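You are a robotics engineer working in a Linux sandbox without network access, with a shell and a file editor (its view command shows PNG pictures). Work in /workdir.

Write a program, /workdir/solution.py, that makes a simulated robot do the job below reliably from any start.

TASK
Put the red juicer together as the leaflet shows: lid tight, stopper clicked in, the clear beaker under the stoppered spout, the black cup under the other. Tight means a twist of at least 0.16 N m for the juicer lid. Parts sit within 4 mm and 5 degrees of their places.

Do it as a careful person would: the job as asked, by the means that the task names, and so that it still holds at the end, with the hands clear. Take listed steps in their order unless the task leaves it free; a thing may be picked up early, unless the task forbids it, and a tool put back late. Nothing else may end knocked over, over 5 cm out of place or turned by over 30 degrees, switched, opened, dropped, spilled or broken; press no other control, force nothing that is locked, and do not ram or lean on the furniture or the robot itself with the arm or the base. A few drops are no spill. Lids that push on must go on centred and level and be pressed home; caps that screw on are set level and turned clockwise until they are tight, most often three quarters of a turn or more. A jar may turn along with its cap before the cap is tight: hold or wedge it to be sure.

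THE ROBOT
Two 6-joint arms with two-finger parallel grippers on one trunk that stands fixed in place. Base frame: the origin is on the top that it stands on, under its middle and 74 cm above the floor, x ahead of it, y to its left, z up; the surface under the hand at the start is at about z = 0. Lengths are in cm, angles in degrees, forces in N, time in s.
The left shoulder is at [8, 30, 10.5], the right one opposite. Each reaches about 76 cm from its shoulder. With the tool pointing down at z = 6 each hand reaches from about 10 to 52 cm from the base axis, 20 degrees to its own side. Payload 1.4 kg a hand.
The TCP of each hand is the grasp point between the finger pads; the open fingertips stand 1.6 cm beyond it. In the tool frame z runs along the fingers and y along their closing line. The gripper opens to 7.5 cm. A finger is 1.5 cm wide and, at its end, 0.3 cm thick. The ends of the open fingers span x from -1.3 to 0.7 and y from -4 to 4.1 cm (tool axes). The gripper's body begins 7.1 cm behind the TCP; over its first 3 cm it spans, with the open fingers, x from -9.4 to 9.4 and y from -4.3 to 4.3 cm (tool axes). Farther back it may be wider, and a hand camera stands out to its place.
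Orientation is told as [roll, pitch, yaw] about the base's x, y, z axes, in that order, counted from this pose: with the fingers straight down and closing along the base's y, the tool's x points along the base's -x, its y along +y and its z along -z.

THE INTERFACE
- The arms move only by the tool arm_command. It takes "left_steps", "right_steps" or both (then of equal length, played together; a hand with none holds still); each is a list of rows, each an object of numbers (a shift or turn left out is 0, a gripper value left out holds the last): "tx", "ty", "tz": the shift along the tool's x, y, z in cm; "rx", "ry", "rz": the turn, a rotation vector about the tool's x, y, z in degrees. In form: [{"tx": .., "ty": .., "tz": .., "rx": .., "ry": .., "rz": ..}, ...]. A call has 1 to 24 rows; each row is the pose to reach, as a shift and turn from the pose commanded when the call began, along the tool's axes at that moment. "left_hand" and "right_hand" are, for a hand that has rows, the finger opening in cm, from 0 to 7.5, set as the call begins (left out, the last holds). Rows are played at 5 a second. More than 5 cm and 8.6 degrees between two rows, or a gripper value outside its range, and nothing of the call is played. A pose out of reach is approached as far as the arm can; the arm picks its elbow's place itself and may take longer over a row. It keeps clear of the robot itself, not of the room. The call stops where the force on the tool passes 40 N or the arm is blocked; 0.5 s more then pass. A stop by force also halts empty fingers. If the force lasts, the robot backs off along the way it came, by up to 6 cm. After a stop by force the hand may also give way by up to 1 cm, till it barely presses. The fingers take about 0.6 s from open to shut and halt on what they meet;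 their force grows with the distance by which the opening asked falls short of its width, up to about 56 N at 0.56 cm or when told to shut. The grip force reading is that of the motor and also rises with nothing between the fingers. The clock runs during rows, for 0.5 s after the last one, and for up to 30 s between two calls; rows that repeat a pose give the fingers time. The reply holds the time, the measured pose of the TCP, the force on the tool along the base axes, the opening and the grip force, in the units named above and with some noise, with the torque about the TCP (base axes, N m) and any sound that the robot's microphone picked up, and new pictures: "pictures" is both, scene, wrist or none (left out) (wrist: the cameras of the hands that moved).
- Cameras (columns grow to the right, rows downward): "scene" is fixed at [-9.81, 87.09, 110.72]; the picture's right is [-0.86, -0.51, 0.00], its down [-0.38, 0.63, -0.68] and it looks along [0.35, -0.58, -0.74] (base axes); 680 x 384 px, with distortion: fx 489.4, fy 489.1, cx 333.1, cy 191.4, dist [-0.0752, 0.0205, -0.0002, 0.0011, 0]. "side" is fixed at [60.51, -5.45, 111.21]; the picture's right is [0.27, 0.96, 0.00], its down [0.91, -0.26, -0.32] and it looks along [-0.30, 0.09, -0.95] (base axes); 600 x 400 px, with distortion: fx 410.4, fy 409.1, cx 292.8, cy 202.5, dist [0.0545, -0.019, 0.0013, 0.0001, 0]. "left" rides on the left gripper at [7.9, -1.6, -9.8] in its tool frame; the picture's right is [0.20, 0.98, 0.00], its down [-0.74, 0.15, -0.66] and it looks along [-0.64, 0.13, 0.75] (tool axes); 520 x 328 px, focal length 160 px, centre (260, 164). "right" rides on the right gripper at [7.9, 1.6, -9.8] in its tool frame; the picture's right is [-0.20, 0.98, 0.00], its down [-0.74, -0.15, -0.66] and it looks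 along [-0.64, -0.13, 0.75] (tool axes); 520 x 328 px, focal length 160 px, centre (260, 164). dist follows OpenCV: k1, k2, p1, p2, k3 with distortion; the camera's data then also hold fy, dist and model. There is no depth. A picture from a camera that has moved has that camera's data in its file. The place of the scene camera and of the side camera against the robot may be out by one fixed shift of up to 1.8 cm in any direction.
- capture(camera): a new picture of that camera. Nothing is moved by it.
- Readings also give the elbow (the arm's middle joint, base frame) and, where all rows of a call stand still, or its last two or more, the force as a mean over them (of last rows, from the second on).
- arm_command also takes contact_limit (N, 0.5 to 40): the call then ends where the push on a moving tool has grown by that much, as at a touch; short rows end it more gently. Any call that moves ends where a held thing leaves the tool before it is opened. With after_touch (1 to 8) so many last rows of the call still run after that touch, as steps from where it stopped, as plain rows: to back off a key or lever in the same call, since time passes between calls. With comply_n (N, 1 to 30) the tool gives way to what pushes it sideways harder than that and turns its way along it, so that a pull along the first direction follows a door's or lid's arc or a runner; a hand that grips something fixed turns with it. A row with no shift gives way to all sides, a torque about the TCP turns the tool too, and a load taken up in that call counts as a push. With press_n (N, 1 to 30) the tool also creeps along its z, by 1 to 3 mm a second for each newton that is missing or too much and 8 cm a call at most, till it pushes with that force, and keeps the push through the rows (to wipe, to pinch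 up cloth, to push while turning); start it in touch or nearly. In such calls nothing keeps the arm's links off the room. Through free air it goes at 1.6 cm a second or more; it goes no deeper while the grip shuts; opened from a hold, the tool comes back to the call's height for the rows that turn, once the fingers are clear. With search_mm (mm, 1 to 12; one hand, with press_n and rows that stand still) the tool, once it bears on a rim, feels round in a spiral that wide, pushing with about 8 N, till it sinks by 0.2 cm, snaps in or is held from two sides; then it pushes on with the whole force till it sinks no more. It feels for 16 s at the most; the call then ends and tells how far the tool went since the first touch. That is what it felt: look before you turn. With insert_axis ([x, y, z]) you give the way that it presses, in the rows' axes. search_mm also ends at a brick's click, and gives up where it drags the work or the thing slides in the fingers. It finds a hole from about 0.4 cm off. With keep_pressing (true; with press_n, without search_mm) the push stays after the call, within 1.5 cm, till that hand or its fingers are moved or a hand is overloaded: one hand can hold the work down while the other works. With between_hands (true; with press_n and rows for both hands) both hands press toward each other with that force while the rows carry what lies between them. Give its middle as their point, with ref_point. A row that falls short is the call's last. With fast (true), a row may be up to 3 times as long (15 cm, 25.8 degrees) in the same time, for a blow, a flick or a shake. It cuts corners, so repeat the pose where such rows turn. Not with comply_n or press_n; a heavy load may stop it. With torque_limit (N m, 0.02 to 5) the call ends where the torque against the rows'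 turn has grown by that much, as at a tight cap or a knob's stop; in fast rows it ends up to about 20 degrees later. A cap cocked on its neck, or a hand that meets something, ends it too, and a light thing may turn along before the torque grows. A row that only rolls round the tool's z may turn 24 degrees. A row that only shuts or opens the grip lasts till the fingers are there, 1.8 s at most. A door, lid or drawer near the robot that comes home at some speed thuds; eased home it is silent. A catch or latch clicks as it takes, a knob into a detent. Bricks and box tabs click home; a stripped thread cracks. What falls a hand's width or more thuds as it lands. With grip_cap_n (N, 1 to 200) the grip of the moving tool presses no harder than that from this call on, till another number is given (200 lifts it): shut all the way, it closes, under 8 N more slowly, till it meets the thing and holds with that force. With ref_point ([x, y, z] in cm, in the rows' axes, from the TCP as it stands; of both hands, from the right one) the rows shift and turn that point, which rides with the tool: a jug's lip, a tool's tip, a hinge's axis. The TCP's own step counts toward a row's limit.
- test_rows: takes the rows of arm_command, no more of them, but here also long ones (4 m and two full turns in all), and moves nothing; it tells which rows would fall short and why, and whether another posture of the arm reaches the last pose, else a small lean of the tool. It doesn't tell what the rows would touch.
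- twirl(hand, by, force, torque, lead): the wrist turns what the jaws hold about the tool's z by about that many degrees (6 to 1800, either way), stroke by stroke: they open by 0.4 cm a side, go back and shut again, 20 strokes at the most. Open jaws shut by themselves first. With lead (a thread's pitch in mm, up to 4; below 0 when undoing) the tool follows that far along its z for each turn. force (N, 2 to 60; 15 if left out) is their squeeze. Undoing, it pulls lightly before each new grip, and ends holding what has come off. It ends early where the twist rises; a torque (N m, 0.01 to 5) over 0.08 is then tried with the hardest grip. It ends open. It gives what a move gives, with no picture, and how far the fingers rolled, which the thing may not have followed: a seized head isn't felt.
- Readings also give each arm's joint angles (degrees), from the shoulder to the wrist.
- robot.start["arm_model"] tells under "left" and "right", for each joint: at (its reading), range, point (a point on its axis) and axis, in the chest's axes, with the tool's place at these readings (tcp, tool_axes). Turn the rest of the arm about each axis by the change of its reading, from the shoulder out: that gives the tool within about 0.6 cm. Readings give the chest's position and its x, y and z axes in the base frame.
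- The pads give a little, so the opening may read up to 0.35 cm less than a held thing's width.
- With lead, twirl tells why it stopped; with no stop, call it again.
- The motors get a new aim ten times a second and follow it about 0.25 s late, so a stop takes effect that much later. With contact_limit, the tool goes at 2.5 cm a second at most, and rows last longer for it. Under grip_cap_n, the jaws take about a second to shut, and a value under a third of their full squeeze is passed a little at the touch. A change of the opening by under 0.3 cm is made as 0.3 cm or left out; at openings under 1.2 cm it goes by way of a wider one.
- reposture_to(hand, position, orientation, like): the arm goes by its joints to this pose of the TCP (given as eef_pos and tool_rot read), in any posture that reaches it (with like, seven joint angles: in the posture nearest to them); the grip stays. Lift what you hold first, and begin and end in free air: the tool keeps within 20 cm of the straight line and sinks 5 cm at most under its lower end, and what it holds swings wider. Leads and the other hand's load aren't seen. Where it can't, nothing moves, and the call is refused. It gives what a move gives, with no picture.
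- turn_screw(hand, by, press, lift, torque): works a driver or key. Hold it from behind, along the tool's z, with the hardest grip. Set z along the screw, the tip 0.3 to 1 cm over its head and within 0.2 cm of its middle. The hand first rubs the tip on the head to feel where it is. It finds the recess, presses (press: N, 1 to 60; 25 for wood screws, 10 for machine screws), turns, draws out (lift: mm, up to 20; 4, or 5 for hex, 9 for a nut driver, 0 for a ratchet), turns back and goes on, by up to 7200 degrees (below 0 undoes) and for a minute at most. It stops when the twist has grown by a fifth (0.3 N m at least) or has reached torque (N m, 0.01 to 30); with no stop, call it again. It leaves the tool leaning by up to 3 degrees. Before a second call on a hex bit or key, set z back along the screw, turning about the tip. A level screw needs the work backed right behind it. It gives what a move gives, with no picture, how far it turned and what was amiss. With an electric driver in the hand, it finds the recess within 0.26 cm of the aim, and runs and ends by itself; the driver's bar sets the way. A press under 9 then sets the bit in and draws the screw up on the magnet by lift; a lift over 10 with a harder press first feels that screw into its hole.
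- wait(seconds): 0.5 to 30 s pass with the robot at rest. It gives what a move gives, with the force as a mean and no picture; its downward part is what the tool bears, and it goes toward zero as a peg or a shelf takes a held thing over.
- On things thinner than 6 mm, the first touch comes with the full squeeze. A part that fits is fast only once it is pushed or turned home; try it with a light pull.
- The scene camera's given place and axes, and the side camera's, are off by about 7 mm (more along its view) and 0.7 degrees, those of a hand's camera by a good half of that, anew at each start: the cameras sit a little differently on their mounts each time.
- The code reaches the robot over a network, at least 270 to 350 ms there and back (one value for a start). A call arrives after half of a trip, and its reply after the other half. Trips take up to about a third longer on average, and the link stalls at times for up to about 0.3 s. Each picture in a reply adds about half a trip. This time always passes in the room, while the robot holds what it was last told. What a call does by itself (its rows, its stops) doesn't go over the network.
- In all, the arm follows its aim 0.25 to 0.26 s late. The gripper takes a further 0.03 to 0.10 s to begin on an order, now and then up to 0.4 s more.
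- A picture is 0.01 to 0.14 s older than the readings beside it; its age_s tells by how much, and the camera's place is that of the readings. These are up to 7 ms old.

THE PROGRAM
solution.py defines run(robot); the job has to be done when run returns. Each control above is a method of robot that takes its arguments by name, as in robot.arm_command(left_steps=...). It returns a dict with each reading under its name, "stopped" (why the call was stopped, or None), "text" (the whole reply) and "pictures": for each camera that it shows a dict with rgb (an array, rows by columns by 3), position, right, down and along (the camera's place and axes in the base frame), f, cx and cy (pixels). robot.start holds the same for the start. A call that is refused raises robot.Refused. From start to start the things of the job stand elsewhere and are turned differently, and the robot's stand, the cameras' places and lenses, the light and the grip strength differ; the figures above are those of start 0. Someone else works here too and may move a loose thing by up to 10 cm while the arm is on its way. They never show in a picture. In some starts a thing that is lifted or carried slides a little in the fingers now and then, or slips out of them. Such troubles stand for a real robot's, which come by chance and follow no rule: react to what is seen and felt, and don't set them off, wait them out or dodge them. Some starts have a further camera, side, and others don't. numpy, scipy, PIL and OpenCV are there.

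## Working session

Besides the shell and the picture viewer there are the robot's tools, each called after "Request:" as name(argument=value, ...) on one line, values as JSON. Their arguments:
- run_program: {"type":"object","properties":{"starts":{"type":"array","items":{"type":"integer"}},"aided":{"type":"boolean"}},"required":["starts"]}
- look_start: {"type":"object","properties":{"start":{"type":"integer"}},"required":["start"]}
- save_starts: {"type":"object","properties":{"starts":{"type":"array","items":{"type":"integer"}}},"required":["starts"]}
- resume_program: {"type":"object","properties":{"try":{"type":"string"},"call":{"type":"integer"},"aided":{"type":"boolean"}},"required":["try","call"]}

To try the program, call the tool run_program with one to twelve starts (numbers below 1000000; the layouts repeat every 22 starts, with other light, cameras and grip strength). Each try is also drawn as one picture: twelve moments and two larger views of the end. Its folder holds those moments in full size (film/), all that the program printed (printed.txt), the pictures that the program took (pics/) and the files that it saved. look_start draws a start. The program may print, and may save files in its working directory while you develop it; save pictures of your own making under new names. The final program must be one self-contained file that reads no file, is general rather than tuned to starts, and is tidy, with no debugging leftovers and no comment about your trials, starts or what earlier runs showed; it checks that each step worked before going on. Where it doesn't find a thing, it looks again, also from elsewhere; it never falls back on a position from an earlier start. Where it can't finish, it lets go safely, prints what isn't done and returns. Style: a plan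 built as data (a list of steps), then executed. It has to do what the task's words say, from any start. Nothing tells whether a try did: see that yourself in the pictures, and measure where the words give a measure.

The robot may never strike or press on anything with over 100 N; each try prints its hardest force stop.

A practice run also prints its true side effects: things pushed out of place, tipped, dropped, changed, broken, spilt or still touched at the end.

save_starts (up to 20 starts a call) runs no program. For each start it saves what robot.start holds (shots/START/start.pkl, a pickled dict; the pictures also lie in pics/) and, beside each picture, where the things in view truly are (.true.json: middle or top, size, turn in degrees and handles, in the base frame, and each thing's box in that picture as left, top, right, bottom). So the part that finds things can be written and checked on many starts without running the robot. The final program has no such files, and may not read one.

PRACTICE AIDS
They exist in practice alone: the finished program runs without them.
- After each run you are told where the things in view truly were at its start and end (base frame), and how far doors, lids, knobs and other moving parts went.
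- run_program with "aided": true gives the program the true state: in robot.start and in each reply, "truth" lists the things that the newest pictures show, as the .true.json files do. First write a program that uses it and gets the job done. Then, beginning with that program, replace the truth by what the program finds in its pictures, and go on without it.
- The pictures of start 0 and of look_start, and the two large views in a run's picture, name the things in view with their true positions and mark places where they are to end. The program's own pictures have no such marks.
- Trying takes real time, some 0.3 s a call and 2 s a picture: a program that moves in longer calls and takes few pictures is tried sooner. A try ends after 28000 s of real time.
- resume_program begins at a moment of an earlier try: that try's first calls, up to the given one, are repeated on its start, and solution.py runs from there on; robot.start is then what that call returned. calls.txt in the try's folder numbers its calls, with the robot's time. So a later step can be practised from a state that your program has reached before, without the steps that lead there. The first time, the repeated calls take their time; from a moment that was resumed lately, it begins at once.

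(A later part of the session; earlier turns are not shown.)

```bash
cd /workdir && wc -l src/*.py && ls
```

```text
   153 src/belief.py
   212 src/cell.py
   147 src/finding.py
   214 src/geometry.py
   394 src/handling.py
   172 src/hands.py
   294 src/job.py
   132 src/kinematics.py
   134 src/parts.py
   164 src/planning.py
   218 src/vision.py
  2234 total
pics
runs
shots
solution.py
src
start0
tools
view
```

```bash
cd /workdir && cat src/job.py src/handling.py
```

```text
from dataclasses import replace
from handling import *
# --- cut ---

# ----------------------------------------------------------------------------------------
# The steps of the job.
# ----------------------------------------------------------------------------------------

SURVEY = np.array([(-70, -12, 95, 72, 52, 100), (42, -9, 83, 73, 92, 99),
                   (78, -32, 109, 74, 132, -100), (-4, -18, 94, 75, 136, -93)], float)
PLAINEST_FIRST = ("hopper", "lid", "base", "pusher", "auger", "wiper", "strainer", "drum", "cup", "beaker", "stopper")
POST = Grip(0, 16.2, 2.5, 5.0, 1.3)
POST_GRIPS = np.concatenate([standing(y=8.19) @ POST.poses(np.arange(0, 360, 90), tilt) for tilt in range(30, 81, 10)])
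COLLAR = replace(PARTS["lid"].grip, force=28)
TIGHT = 0.5                         # N m on the wrist, of which the joints' friction makes up to 0.2
# With one finger on the stopper and the other under the spout, in the drum's frame.
PINCHES = np.concatenate([standing(SOCKET[0], 0, 2.55, HEADINGS) @ pose(axes=euler("y", dip - 90) @ TOOL_DOWN @ euler("z", roll))
                          @ pose((-0.1, 0, dip / 60 - 0.6)) for roll in (-90, 90) for dip in (0, 11, 22)])
PINCHED = (4.3, 5.5)                # how wide spout and stopper are between the fingers


def survey(cell):
    """Find all parts and the clutter, and learn how the cameras and the arms are off."""
    pictures = [] if cell.things else cell.fixed_pictures(cell.robot.start)
    for hand in cell.hands:
        hand.swing([hand.joints, np.maximum(hand.joints - (0, 30, 0, 0, 0, 0), hand.tool.chain.limits[:, 0] + 8),
                    mirrored(PARKED, hand.side)])
    pictures += cell.fixed_pictures()
    for hand in cell.hands:
        for posture in SURVEY:
            hand.swing([hand.joints, mirrored(posture, hand.side)], opening=WIDE_OPEN)
            pictures.append(cell.hand_picture(hand, lasting=True))
        hand.swing([hand.joints, mirrored(PARKED, hand.side)])
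    elsewhere = (fresh for y in (35, 0, 60, -35) for x in (18, 42) for fresh in cell.views(np.array([x, y, 8.0]), 1))
    for fresh in in_turn([[], []], elsewhere):
        pictures += fresh[:2]
        for picture in fresh:
            cell.study(picture, np.inf)
        missing = [name for name in PLAINEST_FIRST if name not in cell.things and not cell.find(name, pictures)]
        if cell.things:
            cell.clutter = cKDTree(clutter_points(pictures, cell.scene()))
        if not missing:
            return
    raise Failure(f"not found: {', '.join(missing)}")


# -- turning things about their axes ------------------------------------------------------

def best_stroke(cell, name, grips, opening, angle):
    """A hand and a grip with which a part can be turned toward an angle, and by how much."""
    turns, options = np.linspace(0, angle, int(abs(angle) / 10) + 2), []
    tools = cell.pose_of(name) @ standing(yaw=turns) @ grips[:, None]
    for hand in cell.hands:
        first = cell.space(hand, parked=True).strain(shifted(tools[:, :1], np.outer((0, 1), HOVER)), opening, 0.15)
        space, worst = cell.space(hand, cell.scene(name), parked=True), first
        for step, turn in enumerate(turns[1:], 1):
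            live = np.isfinite(worst)
            if live.any():
                worst[live] = np.maximum(worst[live], space.strain(shifted(tools[live, step, None], np.outer((0, 1), HOVER)), opening, 0.5))
                options.append((worst.min() + abs(angle - turn) / 10, hand, grips[worst.argmin()], turn))
    return cheapest(options, f"no grip turns the {name}")


def arc(frame, grip, start, end):
    """Tool poses that turn a frame about its axis from one angle to another."""
    return frame @ standing(yaw=np.linspace(start, end, int(abs(end - start) / 5) + 2)[1:]) @ grip


def assembled(base):
    """The poses of all parts in the finished juicer."""
    scene = {"base": base}
    for name, seat in SEATS.items():
        scene[name] = seat.pose(scene)
    return scene


def corridor(name, scene):
    """Points that a part passes through on the way into its seat."""
    ends = shifted(SEATS[name].pose(scene), np.outer((0, 1), SEATS[name].way_out(scene)))
    return apply(ends, PARTS[name].skin).reshape(-1, 3)


def pinches(cell, scene):
    """For each hand, the strain and the pose of its best pinch on the stopper."""
    tools = scene["drum"] @ PINCHES[:, None] @ pose(np.outer((0, -2, -4), UP))
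    strains = {hand: cell.space(hand, scene, parked=True).strain(tools, WIDE_OPEN) + 12 * PINCHES[:, 2, 2] ** 2
               for hand in cell.hands}
    return [(strain.min(), hand, PINCHES[strain.argmin()]) for hand, strain in strains.items()]


def finishing_strain(cell, base, bound):
    """How hard the work at the spouts would be with the base in this pose; infinite above the bound."""
    whole, names = assembled(base), ["base", *SEATS]
    total = min(option[0] for option in pinches(cell, {name: whole[name] for name in names[:-2]}))
    for name in ("stopper", "beaker", "cup", "drum"):
        total += 20 * (cell.clutter.query(corridor(name, whole), distance_upper_bound=1.5)[0].min() < 1.5)
        if total > bound:
            return np.inf
        total += best_grip(name, placing_strains(cell, name, {k: whole[k] for k in names[:names.index(name)]}))[0]
    return total


def swept_by_base(base, turn):
    return apply(base @ standing(yaw=np.linspace(0, turn, int(abs(turn) / 10) + 2)), PARTS["base"].skin).reshape(-1, 3)


def can_turn(cell, start, end):
    """Whether a hand could turn the base on by its post, once the loose parts are out of the way."""
    before = cell.pose_of("base") @ standing(yaw=start)
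    tools = before @ standing(yaw=np.array([0, end - start])) @ POST_GRIPS[:, None]
    return (cell.clutter.query(swept_by_base(before, end - start), distance_upper_bound=1)[0].min() > 1
            and any(np.isfinite(cell.space(hand, {}, parked=True).strain(tools, POST.opening, 0.8)
                                + cell.space(hand, {"base": before}, parked=True).strain(tools[:, :1], POST.opening)).any()
                    for hand in cell.hands))


def best_turn(cell):
    """By how much the base should be turned, if at all, for the arms to work at both spouts."""
    base, steps = cell.pose_of("base"), [-15, 15]
    options = [(finishing_strain(cell, base, np.inf), 0)]
    for count in range(1, 13):
        steps = [step for step in steps if 8 + 1.5 * count + 11 < min(options)[0]
                 and can_turn(cell, step * (count - 1), step * count)]
        for turn in np.multiply(steps, count):
            price = 8 + 1.5 * count + 5 * len(in_the_way(cell, swept_by_base(base, turn)))
            options.append((price + finishing_strain(cell, base @ standing(yaw=turn), min(options)[0] - price), turn))
    return cheapest(options, "the spouts are out of reach however the base is turned")[0]


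def post_stroke(cell, angle):
    return best_stroke(cell, "base", POST_GRIPS, POST.opening, angle)


def turn_base(cell):
    goal = yaw_of(cell.pose_of("base")) + (turn := best_turn(cell))
    for _ in range(8):
        if abs(turn) < 6:
            return
        swept = swept_by_base(cell.pose_of("base"), turn)
        for name in in_the_way(cell, swept):
            put_aside(cell, name, swept)
        hand, grip, stroke = with_room(cell, partial(post_stroke, angle=turn), cell.pose_of("base")[None, :3, 3])
        reach(cell, hand, "base", grip, POST.opening)
        squeeze(hand, POST, "base's post")
        try:
            hand.follow(arc(cell.pose_of("base"), grip, 0, stroke))
            hand.relax()
        finally:
            cell.put("base", None, hand.pose @ inverse(grip), spreads(0.7, 5))
        back_off(cell, hand, POST.opening)
        inspect(cell, hand, "base", [(None, cell.pose_of("base"), spreads(0.7, 5))])
        turn += wrapped(goal - yaw_of(cell.pose_of("base")) - turn)
    raise Failure("the base does not turn")


# -- putting the juicer together ----------------------------------------------------------

def fit(cell, name):
    """Take a part to its seat."""
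    for _ in range(4):
        if is_seated(cell, name):
            return
        cell.review()
        for other in in_the_way(cell, corridor(name, cell.scene(name))):
            if other != name:
                put_aside(cell, other, keep_free(cell))
        ends = np.array([cell.pose_of(name), SEATS[name].pose(cell.scene())])[:, :3, 3]
        transfer(cell, name, *with_room(cell, partial(choose_transfer, name=name), ends))
    if not is_seated(cell, name):
        raise Failure(f"the {name} does not sit right")


def wind_up(hand):
    """Turn on clockwise in small steps; returns the greatest twist that is met."""
    start, centre, twists = hand.aim, pose(hand.tool.reading[:3, 3]), [0]
    while max(twists) < TIGHT and len(twists) < 8:
        hand.command([centre @ standing(yaw=-3 * len(twists)) @ inverse(centre) @ start] * 2, hand.aim)
        twists.append(hand.twist)
    return max(twists)


def tighten_lid(cell):
    """Screw the lid down in strokes, and wind it up against its seat."""
    cell.put("lid", "drum", SEATS["lid"].pose(cell.scene()), SNUG)
    grips_on_collar = np.concatenate([COLLAR.poses(HEADINGS, tilt) for tilt in range(45, 81, 5)])
    hand, grip, stroke = best_stroke(cell, "lid", grips_on_collar, WIDE_OPEN, -90)
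    reach(cell, hand, "lid", grip, WIDE_OPEN)
    lid, collar, turned_by = standing(*cell.pose_of("lid")[:3, 3], yaw_of(cell.pose_of("lid"))), COLLAR, 0
    while turned_by < 900:
        squeeze(hand, collar, "lid")
        start = hand.pose
        met = hand.follow(arc(lid, grip, 0, stroke + 12), torque_limit=0.3)
        twist = wind_up(hand) if met or hand.twist > 0.3 else 0
        angle = np.degrees(twist_between(start, hand.pose)[5])
        turned_by -= angle
        hand.set_fingers(WIDE_OPEN)
        if twist >= TIGHT - 0.05:
            back_off(cell, hand, WIDE_OPEN)
            cell.things["base"].loosen(spreads(0.2, 3))
            cell.put("lid", "drum", shifted(SEATS["lid"].pose(cell.scene()), -0.2 * UP), SNUG)
            cell.look(hand)
            return
        collar = replace(collar, force=collar.force + 5 * bool(twist or turned_by > 360))
        hand.follow(arc(lid, grip, angle, 0))
        hand.settle(lid @ grip)
    raise Failure("the lid does not get tight")


def best_pinch(cell):
    return cheapest(pinches(cell, cell.scene()), "no hand can pinch the stopper")


def click_stopper(cell):
    """Press the stopper home between the fingers, which spares the drum a push that would tip it."""
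    fit(cell, "stopper")
    hand, grip = with_room(cell, best_pinch, cell.pose_of("stopper")[None, :3, 3])
    reach(cell, hand, "drum", grip, WIDE_OPEN)
    hand.sounds = ""
    for force in (15, 45, 200):
        if "snap" not in hand.sounds:
            hand.set_fingers(0, force)
    clicked = PINCHED[0] < hand.opening < PINCHED[1]
    back_off(cell, hand, WIDE_OPEN)
    cell.look(hand)
    if not clicked:
        seat = SEATS["stopper"].pose(cell.scene())
        inspect(cell, hand, "stopper", [("drum", seat, SNUG), ("drum", shifted(seat, UP), ASTRAY)])
        raise Failure("the stopper did not click in")


def finish(cell):
    """Take the hands away, and see that everything still sits."""
    for _ in range(2):
        for hand in cell.hands:
            cell.park(hand)
        cell.review()
        astray = [name for name in ("beaker", "cup") if not is_seated(cell, name)]
        if not astray:
            return
        for name in astray:
            fit(cell, name)
    raise Failure("the beaker and the cup do not stay in their places")


# ----------------------------------------------------------------------------------------
# The plan, in the leaflet's order.
# ----------------------------------------------------------------------------------------

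ATTEMPTS = 4
PLAN = [
    ("find the parts", survey),
    ("turn the base so that both spouts can be reached", turn_base),
    ("set the drum on the base", fit, "drum"),
    ("put the wiper frame in", fit, "wiper"),
    ("put the strainer in", fit, "strainer"),
    ("put the auger in", fit, "auger"),
    ("set the lid on", fit, "lid"),
    ("screw the lid tight", tighten_lid),
    ("set the hopper on", fit, "hopper"),
    ("put the pusher in", fit, "pusher"),
    ("click the stopper in", click_stopper),
    ("stand the beaker under the stoppered spout", fit, "beaker"),
    ("stand the cup under the other spout", fit, "cup"),
    ("clear the hands and check", finish),
]


def succeeds(aim, action, *arguments):
    try:
        action(*arguments)
    except Failure as failure:
        print(f"Could not {aim}: {failure}.")
        return False
    return True


def carry_out(cell, aim, action, *arguments):
    """Try a step until it works; after each failure the hands are freed."""
    for _ in range(ATTEMPTS):
        if succeeds(aim, action, cell, *arguments):
            return True
        any(succeeds("let go", let_go, cell) for _ in range(2))
    return False


def run(robot):
    cell = Cell(robot)
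    for done, step in enumerate(PLAN):
        if not carry_out(cell, *step):
            for hand in cell.hands:
                succeeds("clear the hands", cell.park, hand)
            print("Not done:", "; ".join(aim for aim, *_ in PLAN[done:]) + ".")
            return
    print("The juicer is put together.")
from contextlib import suppress
from functools import partial
from itertools import chain as in_turn
from cell import *
# --- cut ---

# ----------------------------------------------------------------------------------------
# Taking parts and setting them into their seats.
# ----------------------------------------------------------------------------------------

HOVER = 3.0 * UP
HOME = 0.45                         # a part that bears no higher than this has reached its seat
SNUG, ASTRAY = spreads(0.12, (1, 1, 2.5)), spreads((0.6, 0.6, 1.0), (5, 5, 10))
# Ways from a grip into free air, as points so far back along the fingers and so far up, and their costs.
WAYS_OUT = {((0, 3), (0, 3.1)): 3, ((0, 3), (5, 6)): 0, ((0, 3), (0, 8)): 1, ((0, 3), (5, 3)): 1.5,
            ((4, 0), (8, 0)): 2, ((3, 0), (4, 0)): 4}


@dataclass
class Seat:
    """Where a part belongs: on which part (None: the table), its pose there, and the way out of it."""
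    on: str
    local: np.ndarray
    way: tuple
    drop: float = 0.0       # how far it may fall, where the fingers cannot follow it down
    sweep: int = 0          # through how many degrees it may have to be turned to find its key

    @property
    def support(self):
        """The part that bears it; None where it stands on the table."""
        return self.on if self.local[2, 3] else None

    def pose(self, scene):
        return scene[self.on] @ self.local if self.on else self.local

    def way_out(self, scene):
        return self.pose(scene)[:3, :3] @ self.way


SEATS = {
    "drum": Seat("base", standing(z=12.5), (0, 0, 6.5)),
    "wiper": Seat("drum", standing(z=0.6), (0, 0, 8.0), drop=2.0),
< truncated lines 337-362 >
...me), parked=True).strains(name, frame, HOVER, PARTS[name].grip.opening, 0.3)
            for hand in cell.hands}


def placing_strains(cell, name, scene):
    seat, strains = SEATS[name], {}
    for hand in cell.hands:
        plain = cell.space(hand, scene, parked=True).strains(
            name, shifted(seat.pose(scene), seat.drop * UP), seat.way_out(scene) - seat.drop * UP, PARTS[name].grip.width + 1, 0.2)
        strains[hand] = np.max([turned(plain, turn) for turn in range(0, seat.sweep + 1, 10)], axis=0)
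    return strains


def free_spots(cell, name, avoid=np.empty((0, 3)), count=6):
    """Yield well spread places on the table for a part, each with the yaws at which it has room there."""
    scene, part = cell.scene(name), PARTS[name]
    spots = np.array([(x, y, 0.0) for x in range(20, 50, 2) for y in range(-56, 67, 2)])
    taken = cKDTree(np.vstack([apply(frame, PARTS[other].skin) for other, frame in scene.items()]
                              + [hand.tool.chain.column[:, :3] for hand in cell.hands] + [cell.clutter.data, avoid])[:, :2])
    room = taken.query(spots[:, :2])[0] - np.percentile(np.hypot(*part.skin[:, :2].T), 70)
    detour = sum(np.linalg.norm(spots - cell.pose_of(end)[:3, 3], axis=1) for end in (name, "base"))
    merit, yaws = np.where(room > 2, np.minimum(room, 7) - detour / 15, -np.inf), HEADINGS[:part.period // 10 or 1]
    for _ in range(count):
        if np.isfinite(merit.max()):
            spot = spots[merit.argmax()]
            yield spot, yaws[taken.query(apply(standing(*spot, yaws), part.skin)[..., :2])[0].min(1) > 1.5]
            merit[np.linalg.norm(spots - spot, axis=1) < 9] = -np.inf


def table_stops(cell, name, avoid=np.empty((0, 3))):
    """Yield seats on the table for a part, each with the strains of its grips there."""
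    for spot, yaws in free_spots(cell, name, avoid):
        there = picking_strains(cell, name, pose(spot))
        for yaw in yaws:
            yield Seat(None, standing(*spot, yaw), HOVER), {hand: turned(strains, yaw) for hand, strains in there.items()}


def cheapest(options, complaint):
    """Of tuples that begin with a cost, the rest of the cheapest."""
    cost, *choice = min(options, key=lambda option: option[0], default=(np.inf,))
    if np.isinf(cost):
        raise Failure(complaint)
    return choice


def choose_transfer(cell, name):
    """A hand, a grip and a seat: the part's own or, where no one grip will do, a stop on the table."""
    pickings = picking_strains(cell, name, cell.pose_of(name))
    placings = placing_strains(cell, name, cell.scene(name))
    options = [(*best_grip(name, pickings, placings), SEATS[name])]
    if options[0][0] > best_grip(name, pickings)[0] + best_grip(name, placings)[0] + 5:
        for stop, strains in table_stops(cell, name):
            cost, hand, grip = best_grip(name, pickings, strains)
            options.append((cost + best_grip(name, strains, placings)[0] + 2, hand, grip, stop))
    return cheapest(options, f"no grip takes the {name} to its place")


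# -- coming and going ---------------------------------------------------------------------

def way_out(cell, hand, tool, opening):
    """Two poses that lead from a grip into free air, as moves in the tool's own axes."""
    ways = np.array([[shifted(tool @ pose(-back * UP), rise * UP)
                      for back, rise in (np.divide(near, 2), near, np.add(near, far) / 2, far)] for near, far in WAYS_OUT])
    space = cell.space(hand)
    strains = space.strain(ways[:, :2], opening, -0.1) + space.strain(ways[:, 2:], opening, 0.3)
    return inverse(tool) @ ways[np.argmin(strains + list(WAYS_OUT.values())), 1::2]


def back_off(cell, hand, opening):
    hand.set_fingers(opening)
    hand.glide(*hand.pose @ way_out(cell, hand, hand.pose, opening), pace=2 * GENTLE)


def reach(cell, hand, name, grip, opening):
    """Bring the open hand to a pose on a part, making sure by sight that the part is still there."""
    cell.park(cell.other(hand))
    thing, bottom = cell.things[name], cell.bottom_of(name)
    witnesses = set(cell.things) - set(cell.scene(bottom))
    near, far = grip @ way_out(cell, hand, thing.pose @ grip, opening)
    cell.travel(hand, thing.pose @ far, opening)
    cell.things[bottom].loosen(spreads(0.2, 1))
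    seen = witnesses & cell.look(hand, bottom)
    if seen:
        hand.glide(thing.pose @ near, pace=2 * GENTLE)
        if not witnesses & cell.look(hand):
            hand.glide(thing.pose @ far, pace=2 * GENTLE)
            seen = witnesses & cell.look(hand, bottom)
    if not seen:
        expected = thing.pose
        cell.locate(bottom)
        if (np.abs(twist_between(expected, thing.pose)) > spreads(1, 10)).any():
            raise Failure(f"the {bottom} has been moved")
        cell.park(cell.other(hand))
        cell.travel(hand, thing.pose @ far, opening)
    hand.glide(thing.pose @ near, thing.pose @ grip, pace=1.5 * GENTLE)
    if not hand.settle(thing.pose @ grip):
        raise Failure(f"the {hand.side} hand does not get to the {name}")


def squeeze(hand, grip, name):
    hand.set_fingers(0, grip.force)
    if abs(hand.opening - grip.width) > 0.8:
        raise Failure(f"the fingers did not close on the {name}")


def lift(cell, hand):
    """Raise the held part out of its seat, or off the table as far as there is room above it."""
    name, scene = hand.load, cell.scene(hand.load)
    offset = cell.pose_of(name)[:3, 3] - SEATS[name].pose(cell.scene())[:3, 3]
    if np.hypot(*offset[:2]) < 2.5:
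        rise = max(SEATS[name].way[2] - offset[2], 0.3) * UP
    else:
        room = cell.space(hand, scene).gaps_to_things(skin_at(name, shifted(cell.pose_of(name), HOVER))).min()
        rise = HOVER if room > 0 else HOVER / 3
    target = shifted(hand.pose, rise)
    for _ in range(3):
        if hand.pose[2, 3] < target[2, 3] - 0.25 - 0.4 * (rise[2] == HOVER[2]):
            hand.glide(target, pace=1.5 * GENTLE)


def pick(cell, hand, name, grip):
    thing = cell.things[name]
    reach(cell, hand, name, grip, PARTS[name].grip.opening)
    squeeze(hand, PARTS[name].grip, name)
    thing.ride_on(hand.tool)
    thing.loosen(spreads(0.15, 2.5))
    hand.load = name
    lift(cell, hand)
    cell.look(hand, name)


def inspect(cell, hand, name, guesses):
    """Find out where a part has come to rest; each guess is a support, a pose and its doubt."""
    cell.put(name, *guesses[0])
    for pictures in in_turn([[cell.hand_picture(hand)]], cell.views(apply(guesses[0][1], PARTS[name].middle))):
        for picture in pictures:
            cell.study(picture)
        for guess in guesses:
            cell.put(name, *guess)
            if any([cell.confirms(picture, name) for picture in pictures]):
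                return
    cell.put(name, None, guesses[0][1], ASTRAY)
    cell.locate(name)


class Placing:
    """The way of a held part into a seat."""

    def __init__(self, cell, hand, seat):
        self.cell, self.hand, self.seat, self.name = cell, hand, seat, hand.load
        self.thing, self.space = cell.things[self.name], cell.space(hand, cell.scene(self.name), parked=True)
        self.way, yaws = seat.way_out(cell.scene()), fitting_turns(self.name)
        tools = self.goal(yaws) @ inverse(self.thing.local)
        strains = self.space.strain(shifted(tools[:, None], np.linspace(seat.drop * UP, self.way, 3)), hand.opening + 1, -0.2)
        strains = np.max([turned(strains, turn) for turn in range(0, seat.sweep + 1, 10)], axis=0)
        self.strain, self.yaw = strains.min(), yaws[strains.argmin()]

    def goal(self, yaw):
        return self.cell.pose_of(self.seat.on) @ self.seat.local @ standing(yaw=yaw)

    def tool(self, shift):
        """The tool's pose with the part shifted from its seat."""
        return shifted(self.goal(self.yaw) @ inverse(self.thing.local), shift)

    def height(self):
        return self.thing.pose[2, 3] - self.goal(0)[2, 3]

    def carry_out(self):
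        if np.isinf(self.strain):
            raise Failure(f"the {self.name} cannot be set down as it is held")
        self.arrive()
        self.insert()
        self.release()

    def arrive(self):
        """Hover over the seat, and follow it if it has been moved."""
        cell, hand = self.cell, self.hand
        cell.park(cell.other(hand))
        cell.travel(hand, self.tool(self.way))
        self.thing.loosen(spreads(0.15, 1.5))
        if self.seat.on:
            cell.things["base"].loosen(spreads(0.1, 0.5))
            if not cell.look(hand, self.name) - {self.name, *cell.scene("base")}:
                cell.review()
            if not hand.is_at(self.tool(self.way), spreads(3, 15)):
                raise Failure(f"the {self.name} is no longer over its seat")
        hand.glide(self.tool(self.way), self.tool(self.way[2] * UP))
        hand.settle(self.tool(self.way[2] * UP))

    def floor(self):
        """How far down the part is to be guided."""
        if not self.seat.drop:
            return -1.2
        heights = np.arange(0, self.way[2], 0.2)
        joints = self.space.chain.solve(self.tool(heights[:, None] * UP))
        return heights[self.space.clearances(joints, self.hand.opening + 0.6).min(1) < 0.1].max(initial=-0.2) + 0.2

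    def lower(self, floor):
        """Let the part down till it bears on something or gets to the floor."""
        while self.height() > floor + 0.2:
            before = self.height()
            step = min(1.0, before - floor)
            self.hand.lean(self.tool((before - step) * UP), rows=3)
            if before - self.height() < 0.25 * step:
                break

    def insert(self):
        floor = self.floor()
        self.lower(floor)
        for attempt in range(7):
            if self.height() < max(floor, 0) + HOME:
                break
            if self.seat.sweep and self.height() < 2:
                self.find_key(5 * (-1) ** attempt)
            elif attempt % 2:
                self.aim_again()
            else:
                self.hand.relax()
                self.hand.feel_round(5 + attempt / 2)
            self.lower(floor)
        if self.height() > max(floor, 0) + HOME:
            raise Failure(f"the {self.name} does not go down")
        if self.height() < -0.9:
            self.hand.load = None
            raise Failure(f"the {self.name} was not felt to bear on anything")

    def aim_again(self):
        above = (self.height() + 0.6) * UP
        self.hand.relax()
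        self.hand.glide(self.tool(above))
        self.thing.loosen(spreads(0.15, 1.5))
        self.cell.look(self.hand, self.name)
        self.hand.settle(self.tool(above))

    def find_key(self, step):
        """Turn a keyed part under a light push till it sinks, then back to the middle of its play."""
        resting = self.height()
        for _ in range(self.seat.sweep // abs(step)):
            self.yaw += step
            self.hand.lean(self.tool((resting - 0.6) * UP), rows=3)
            if self.height() < resting - 0.2:
                self.yaw = yaw_of(inverse(self.goal(0)) @ self.thing.pose) - step / 2
                return

    def release(self):
        cell, hand, name, support = self.cell, self.hand, self.name, self.seat.support
        hand.relax()
        held, goal = self.thing.pose, self.goal(self.yaw)
        cell.put(name, support, goal if support else held, SNUG)
        hand.load = None
        back_off(cell, hand, PARTS[name].grip.width + 1)
        if self.seat.drop:
            inspect(cell, hand, name, [(support, goal, SNUG), (support, held, ASTRAY)])
        else:
            cell.look(hand)


def transfer(cell, name, hand, grip, seat):
    pick(cell, hand, name, grip)
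    Placing(cell, hand, seat).carry_out()


def put_aside(cell, name, avoid):
    pickings = picking_strains(cell, name, cell.pose_of(name))
    options = [(*best_grip(name, pickings, strains), stop) for stop, strains in table_stops(cell, name, avoid)]
    transfer(cell, name, *cheapest(options, f"there is no room to put the {name} aside"))


def in_the_way(cell, points, margin=1.2):
    """The loose parts, other than the base, that come near some points."""
    return [name for name in cell.loose() if name != "base"
            and PARTS[name].tree.query(apply(inverse(cell.pose_of(name)), points), distance_upper_bound=margin)[0].min() < margin]


def with_room(cell, choose, places):
    """What choose() returns, once the loose parts near some places that make it fail are put aside."""
    def works_without(names):
        with suppress(Failure):
            return choose(cell.less(names))

    if choice := works_without([]):
        return choice
    distances = {name: cdist(places[:, :2], cell.pose_of(name)[None, :2, 3]).min() for name in cell.loose()}
    near = sorted((name for name, distance in distances.items() if 1 < distance < 28 and name != "base"), key=distances.get)
    if near and works_without(near):
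        blockers = near
        for name in reversed(near):
            if works_without(fewer := [other for other in blockers if other != name]):
                blockers = fewer
        for name in blockers:
            put_aside(cell, name, np.vstack([keep_free(cell), *(place + disc(14) for place in places)]))
    return choose(cell)


def disc(radius):
    return np.vstack([circle(ring_radius, 0, 2) for ring_radius in np.arange(radius, 0, -3.0)])


def keep_free(cell):
    """Points that cover the ground around the base."""
    return apply(cell.pose_of("base"), disc(19))


def let_go(cell):
    """After a failure: set down what is held, free the hands, and look for what has been lost."""
    for hand in cell.hands:
        hand.mishaps.append(hand.pose)
        lost = [name for name, thing in cell.things.items() if thing.parent is hand.tool and name != hand.load]
        spheres = hand.tool.true_chain().hand_spheres(hand.pose, hand.opening)
        if hand.load:
            hand.relax()
            lift(cell, hand)
            placings = [Placing(cell, hand, Seat(None, standing(*spot, yaw), HOVER))
                        for spot, yaws in free_spots(cell, hand.load) for yaw in yaws]
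            options = [(placing.strain, placing) for placing in placings]
            cheapest(options, f"there is no room to set the {hand.load} down")[0].carry_out()
        elif lost or cell.space(hand).gaps_to_things(spheres).min() < 1:
            last_seen = [cell.pose_of(name) for name in lost]
            for name, frame in zip(lost, last_seen):
                cell.put(name, None, frame, ASTRAY)
            back_off(cell, hand, min(hand.opening + 1.5, WIDE_OPEN))
            for name, frame in zip(lost, last_seen):
                support, seat = SEATS[name].support, SEATS[name].pose(cell.scene())
                if support and np.hypot(*(frame - seat)[:2, 3]) < 4:
                    inspect(cell, hand, name, [(support, seat, SNUG), (support, shifted(seat, UP), ASTRAY)])
                else:
                    cell.locate(name)
```

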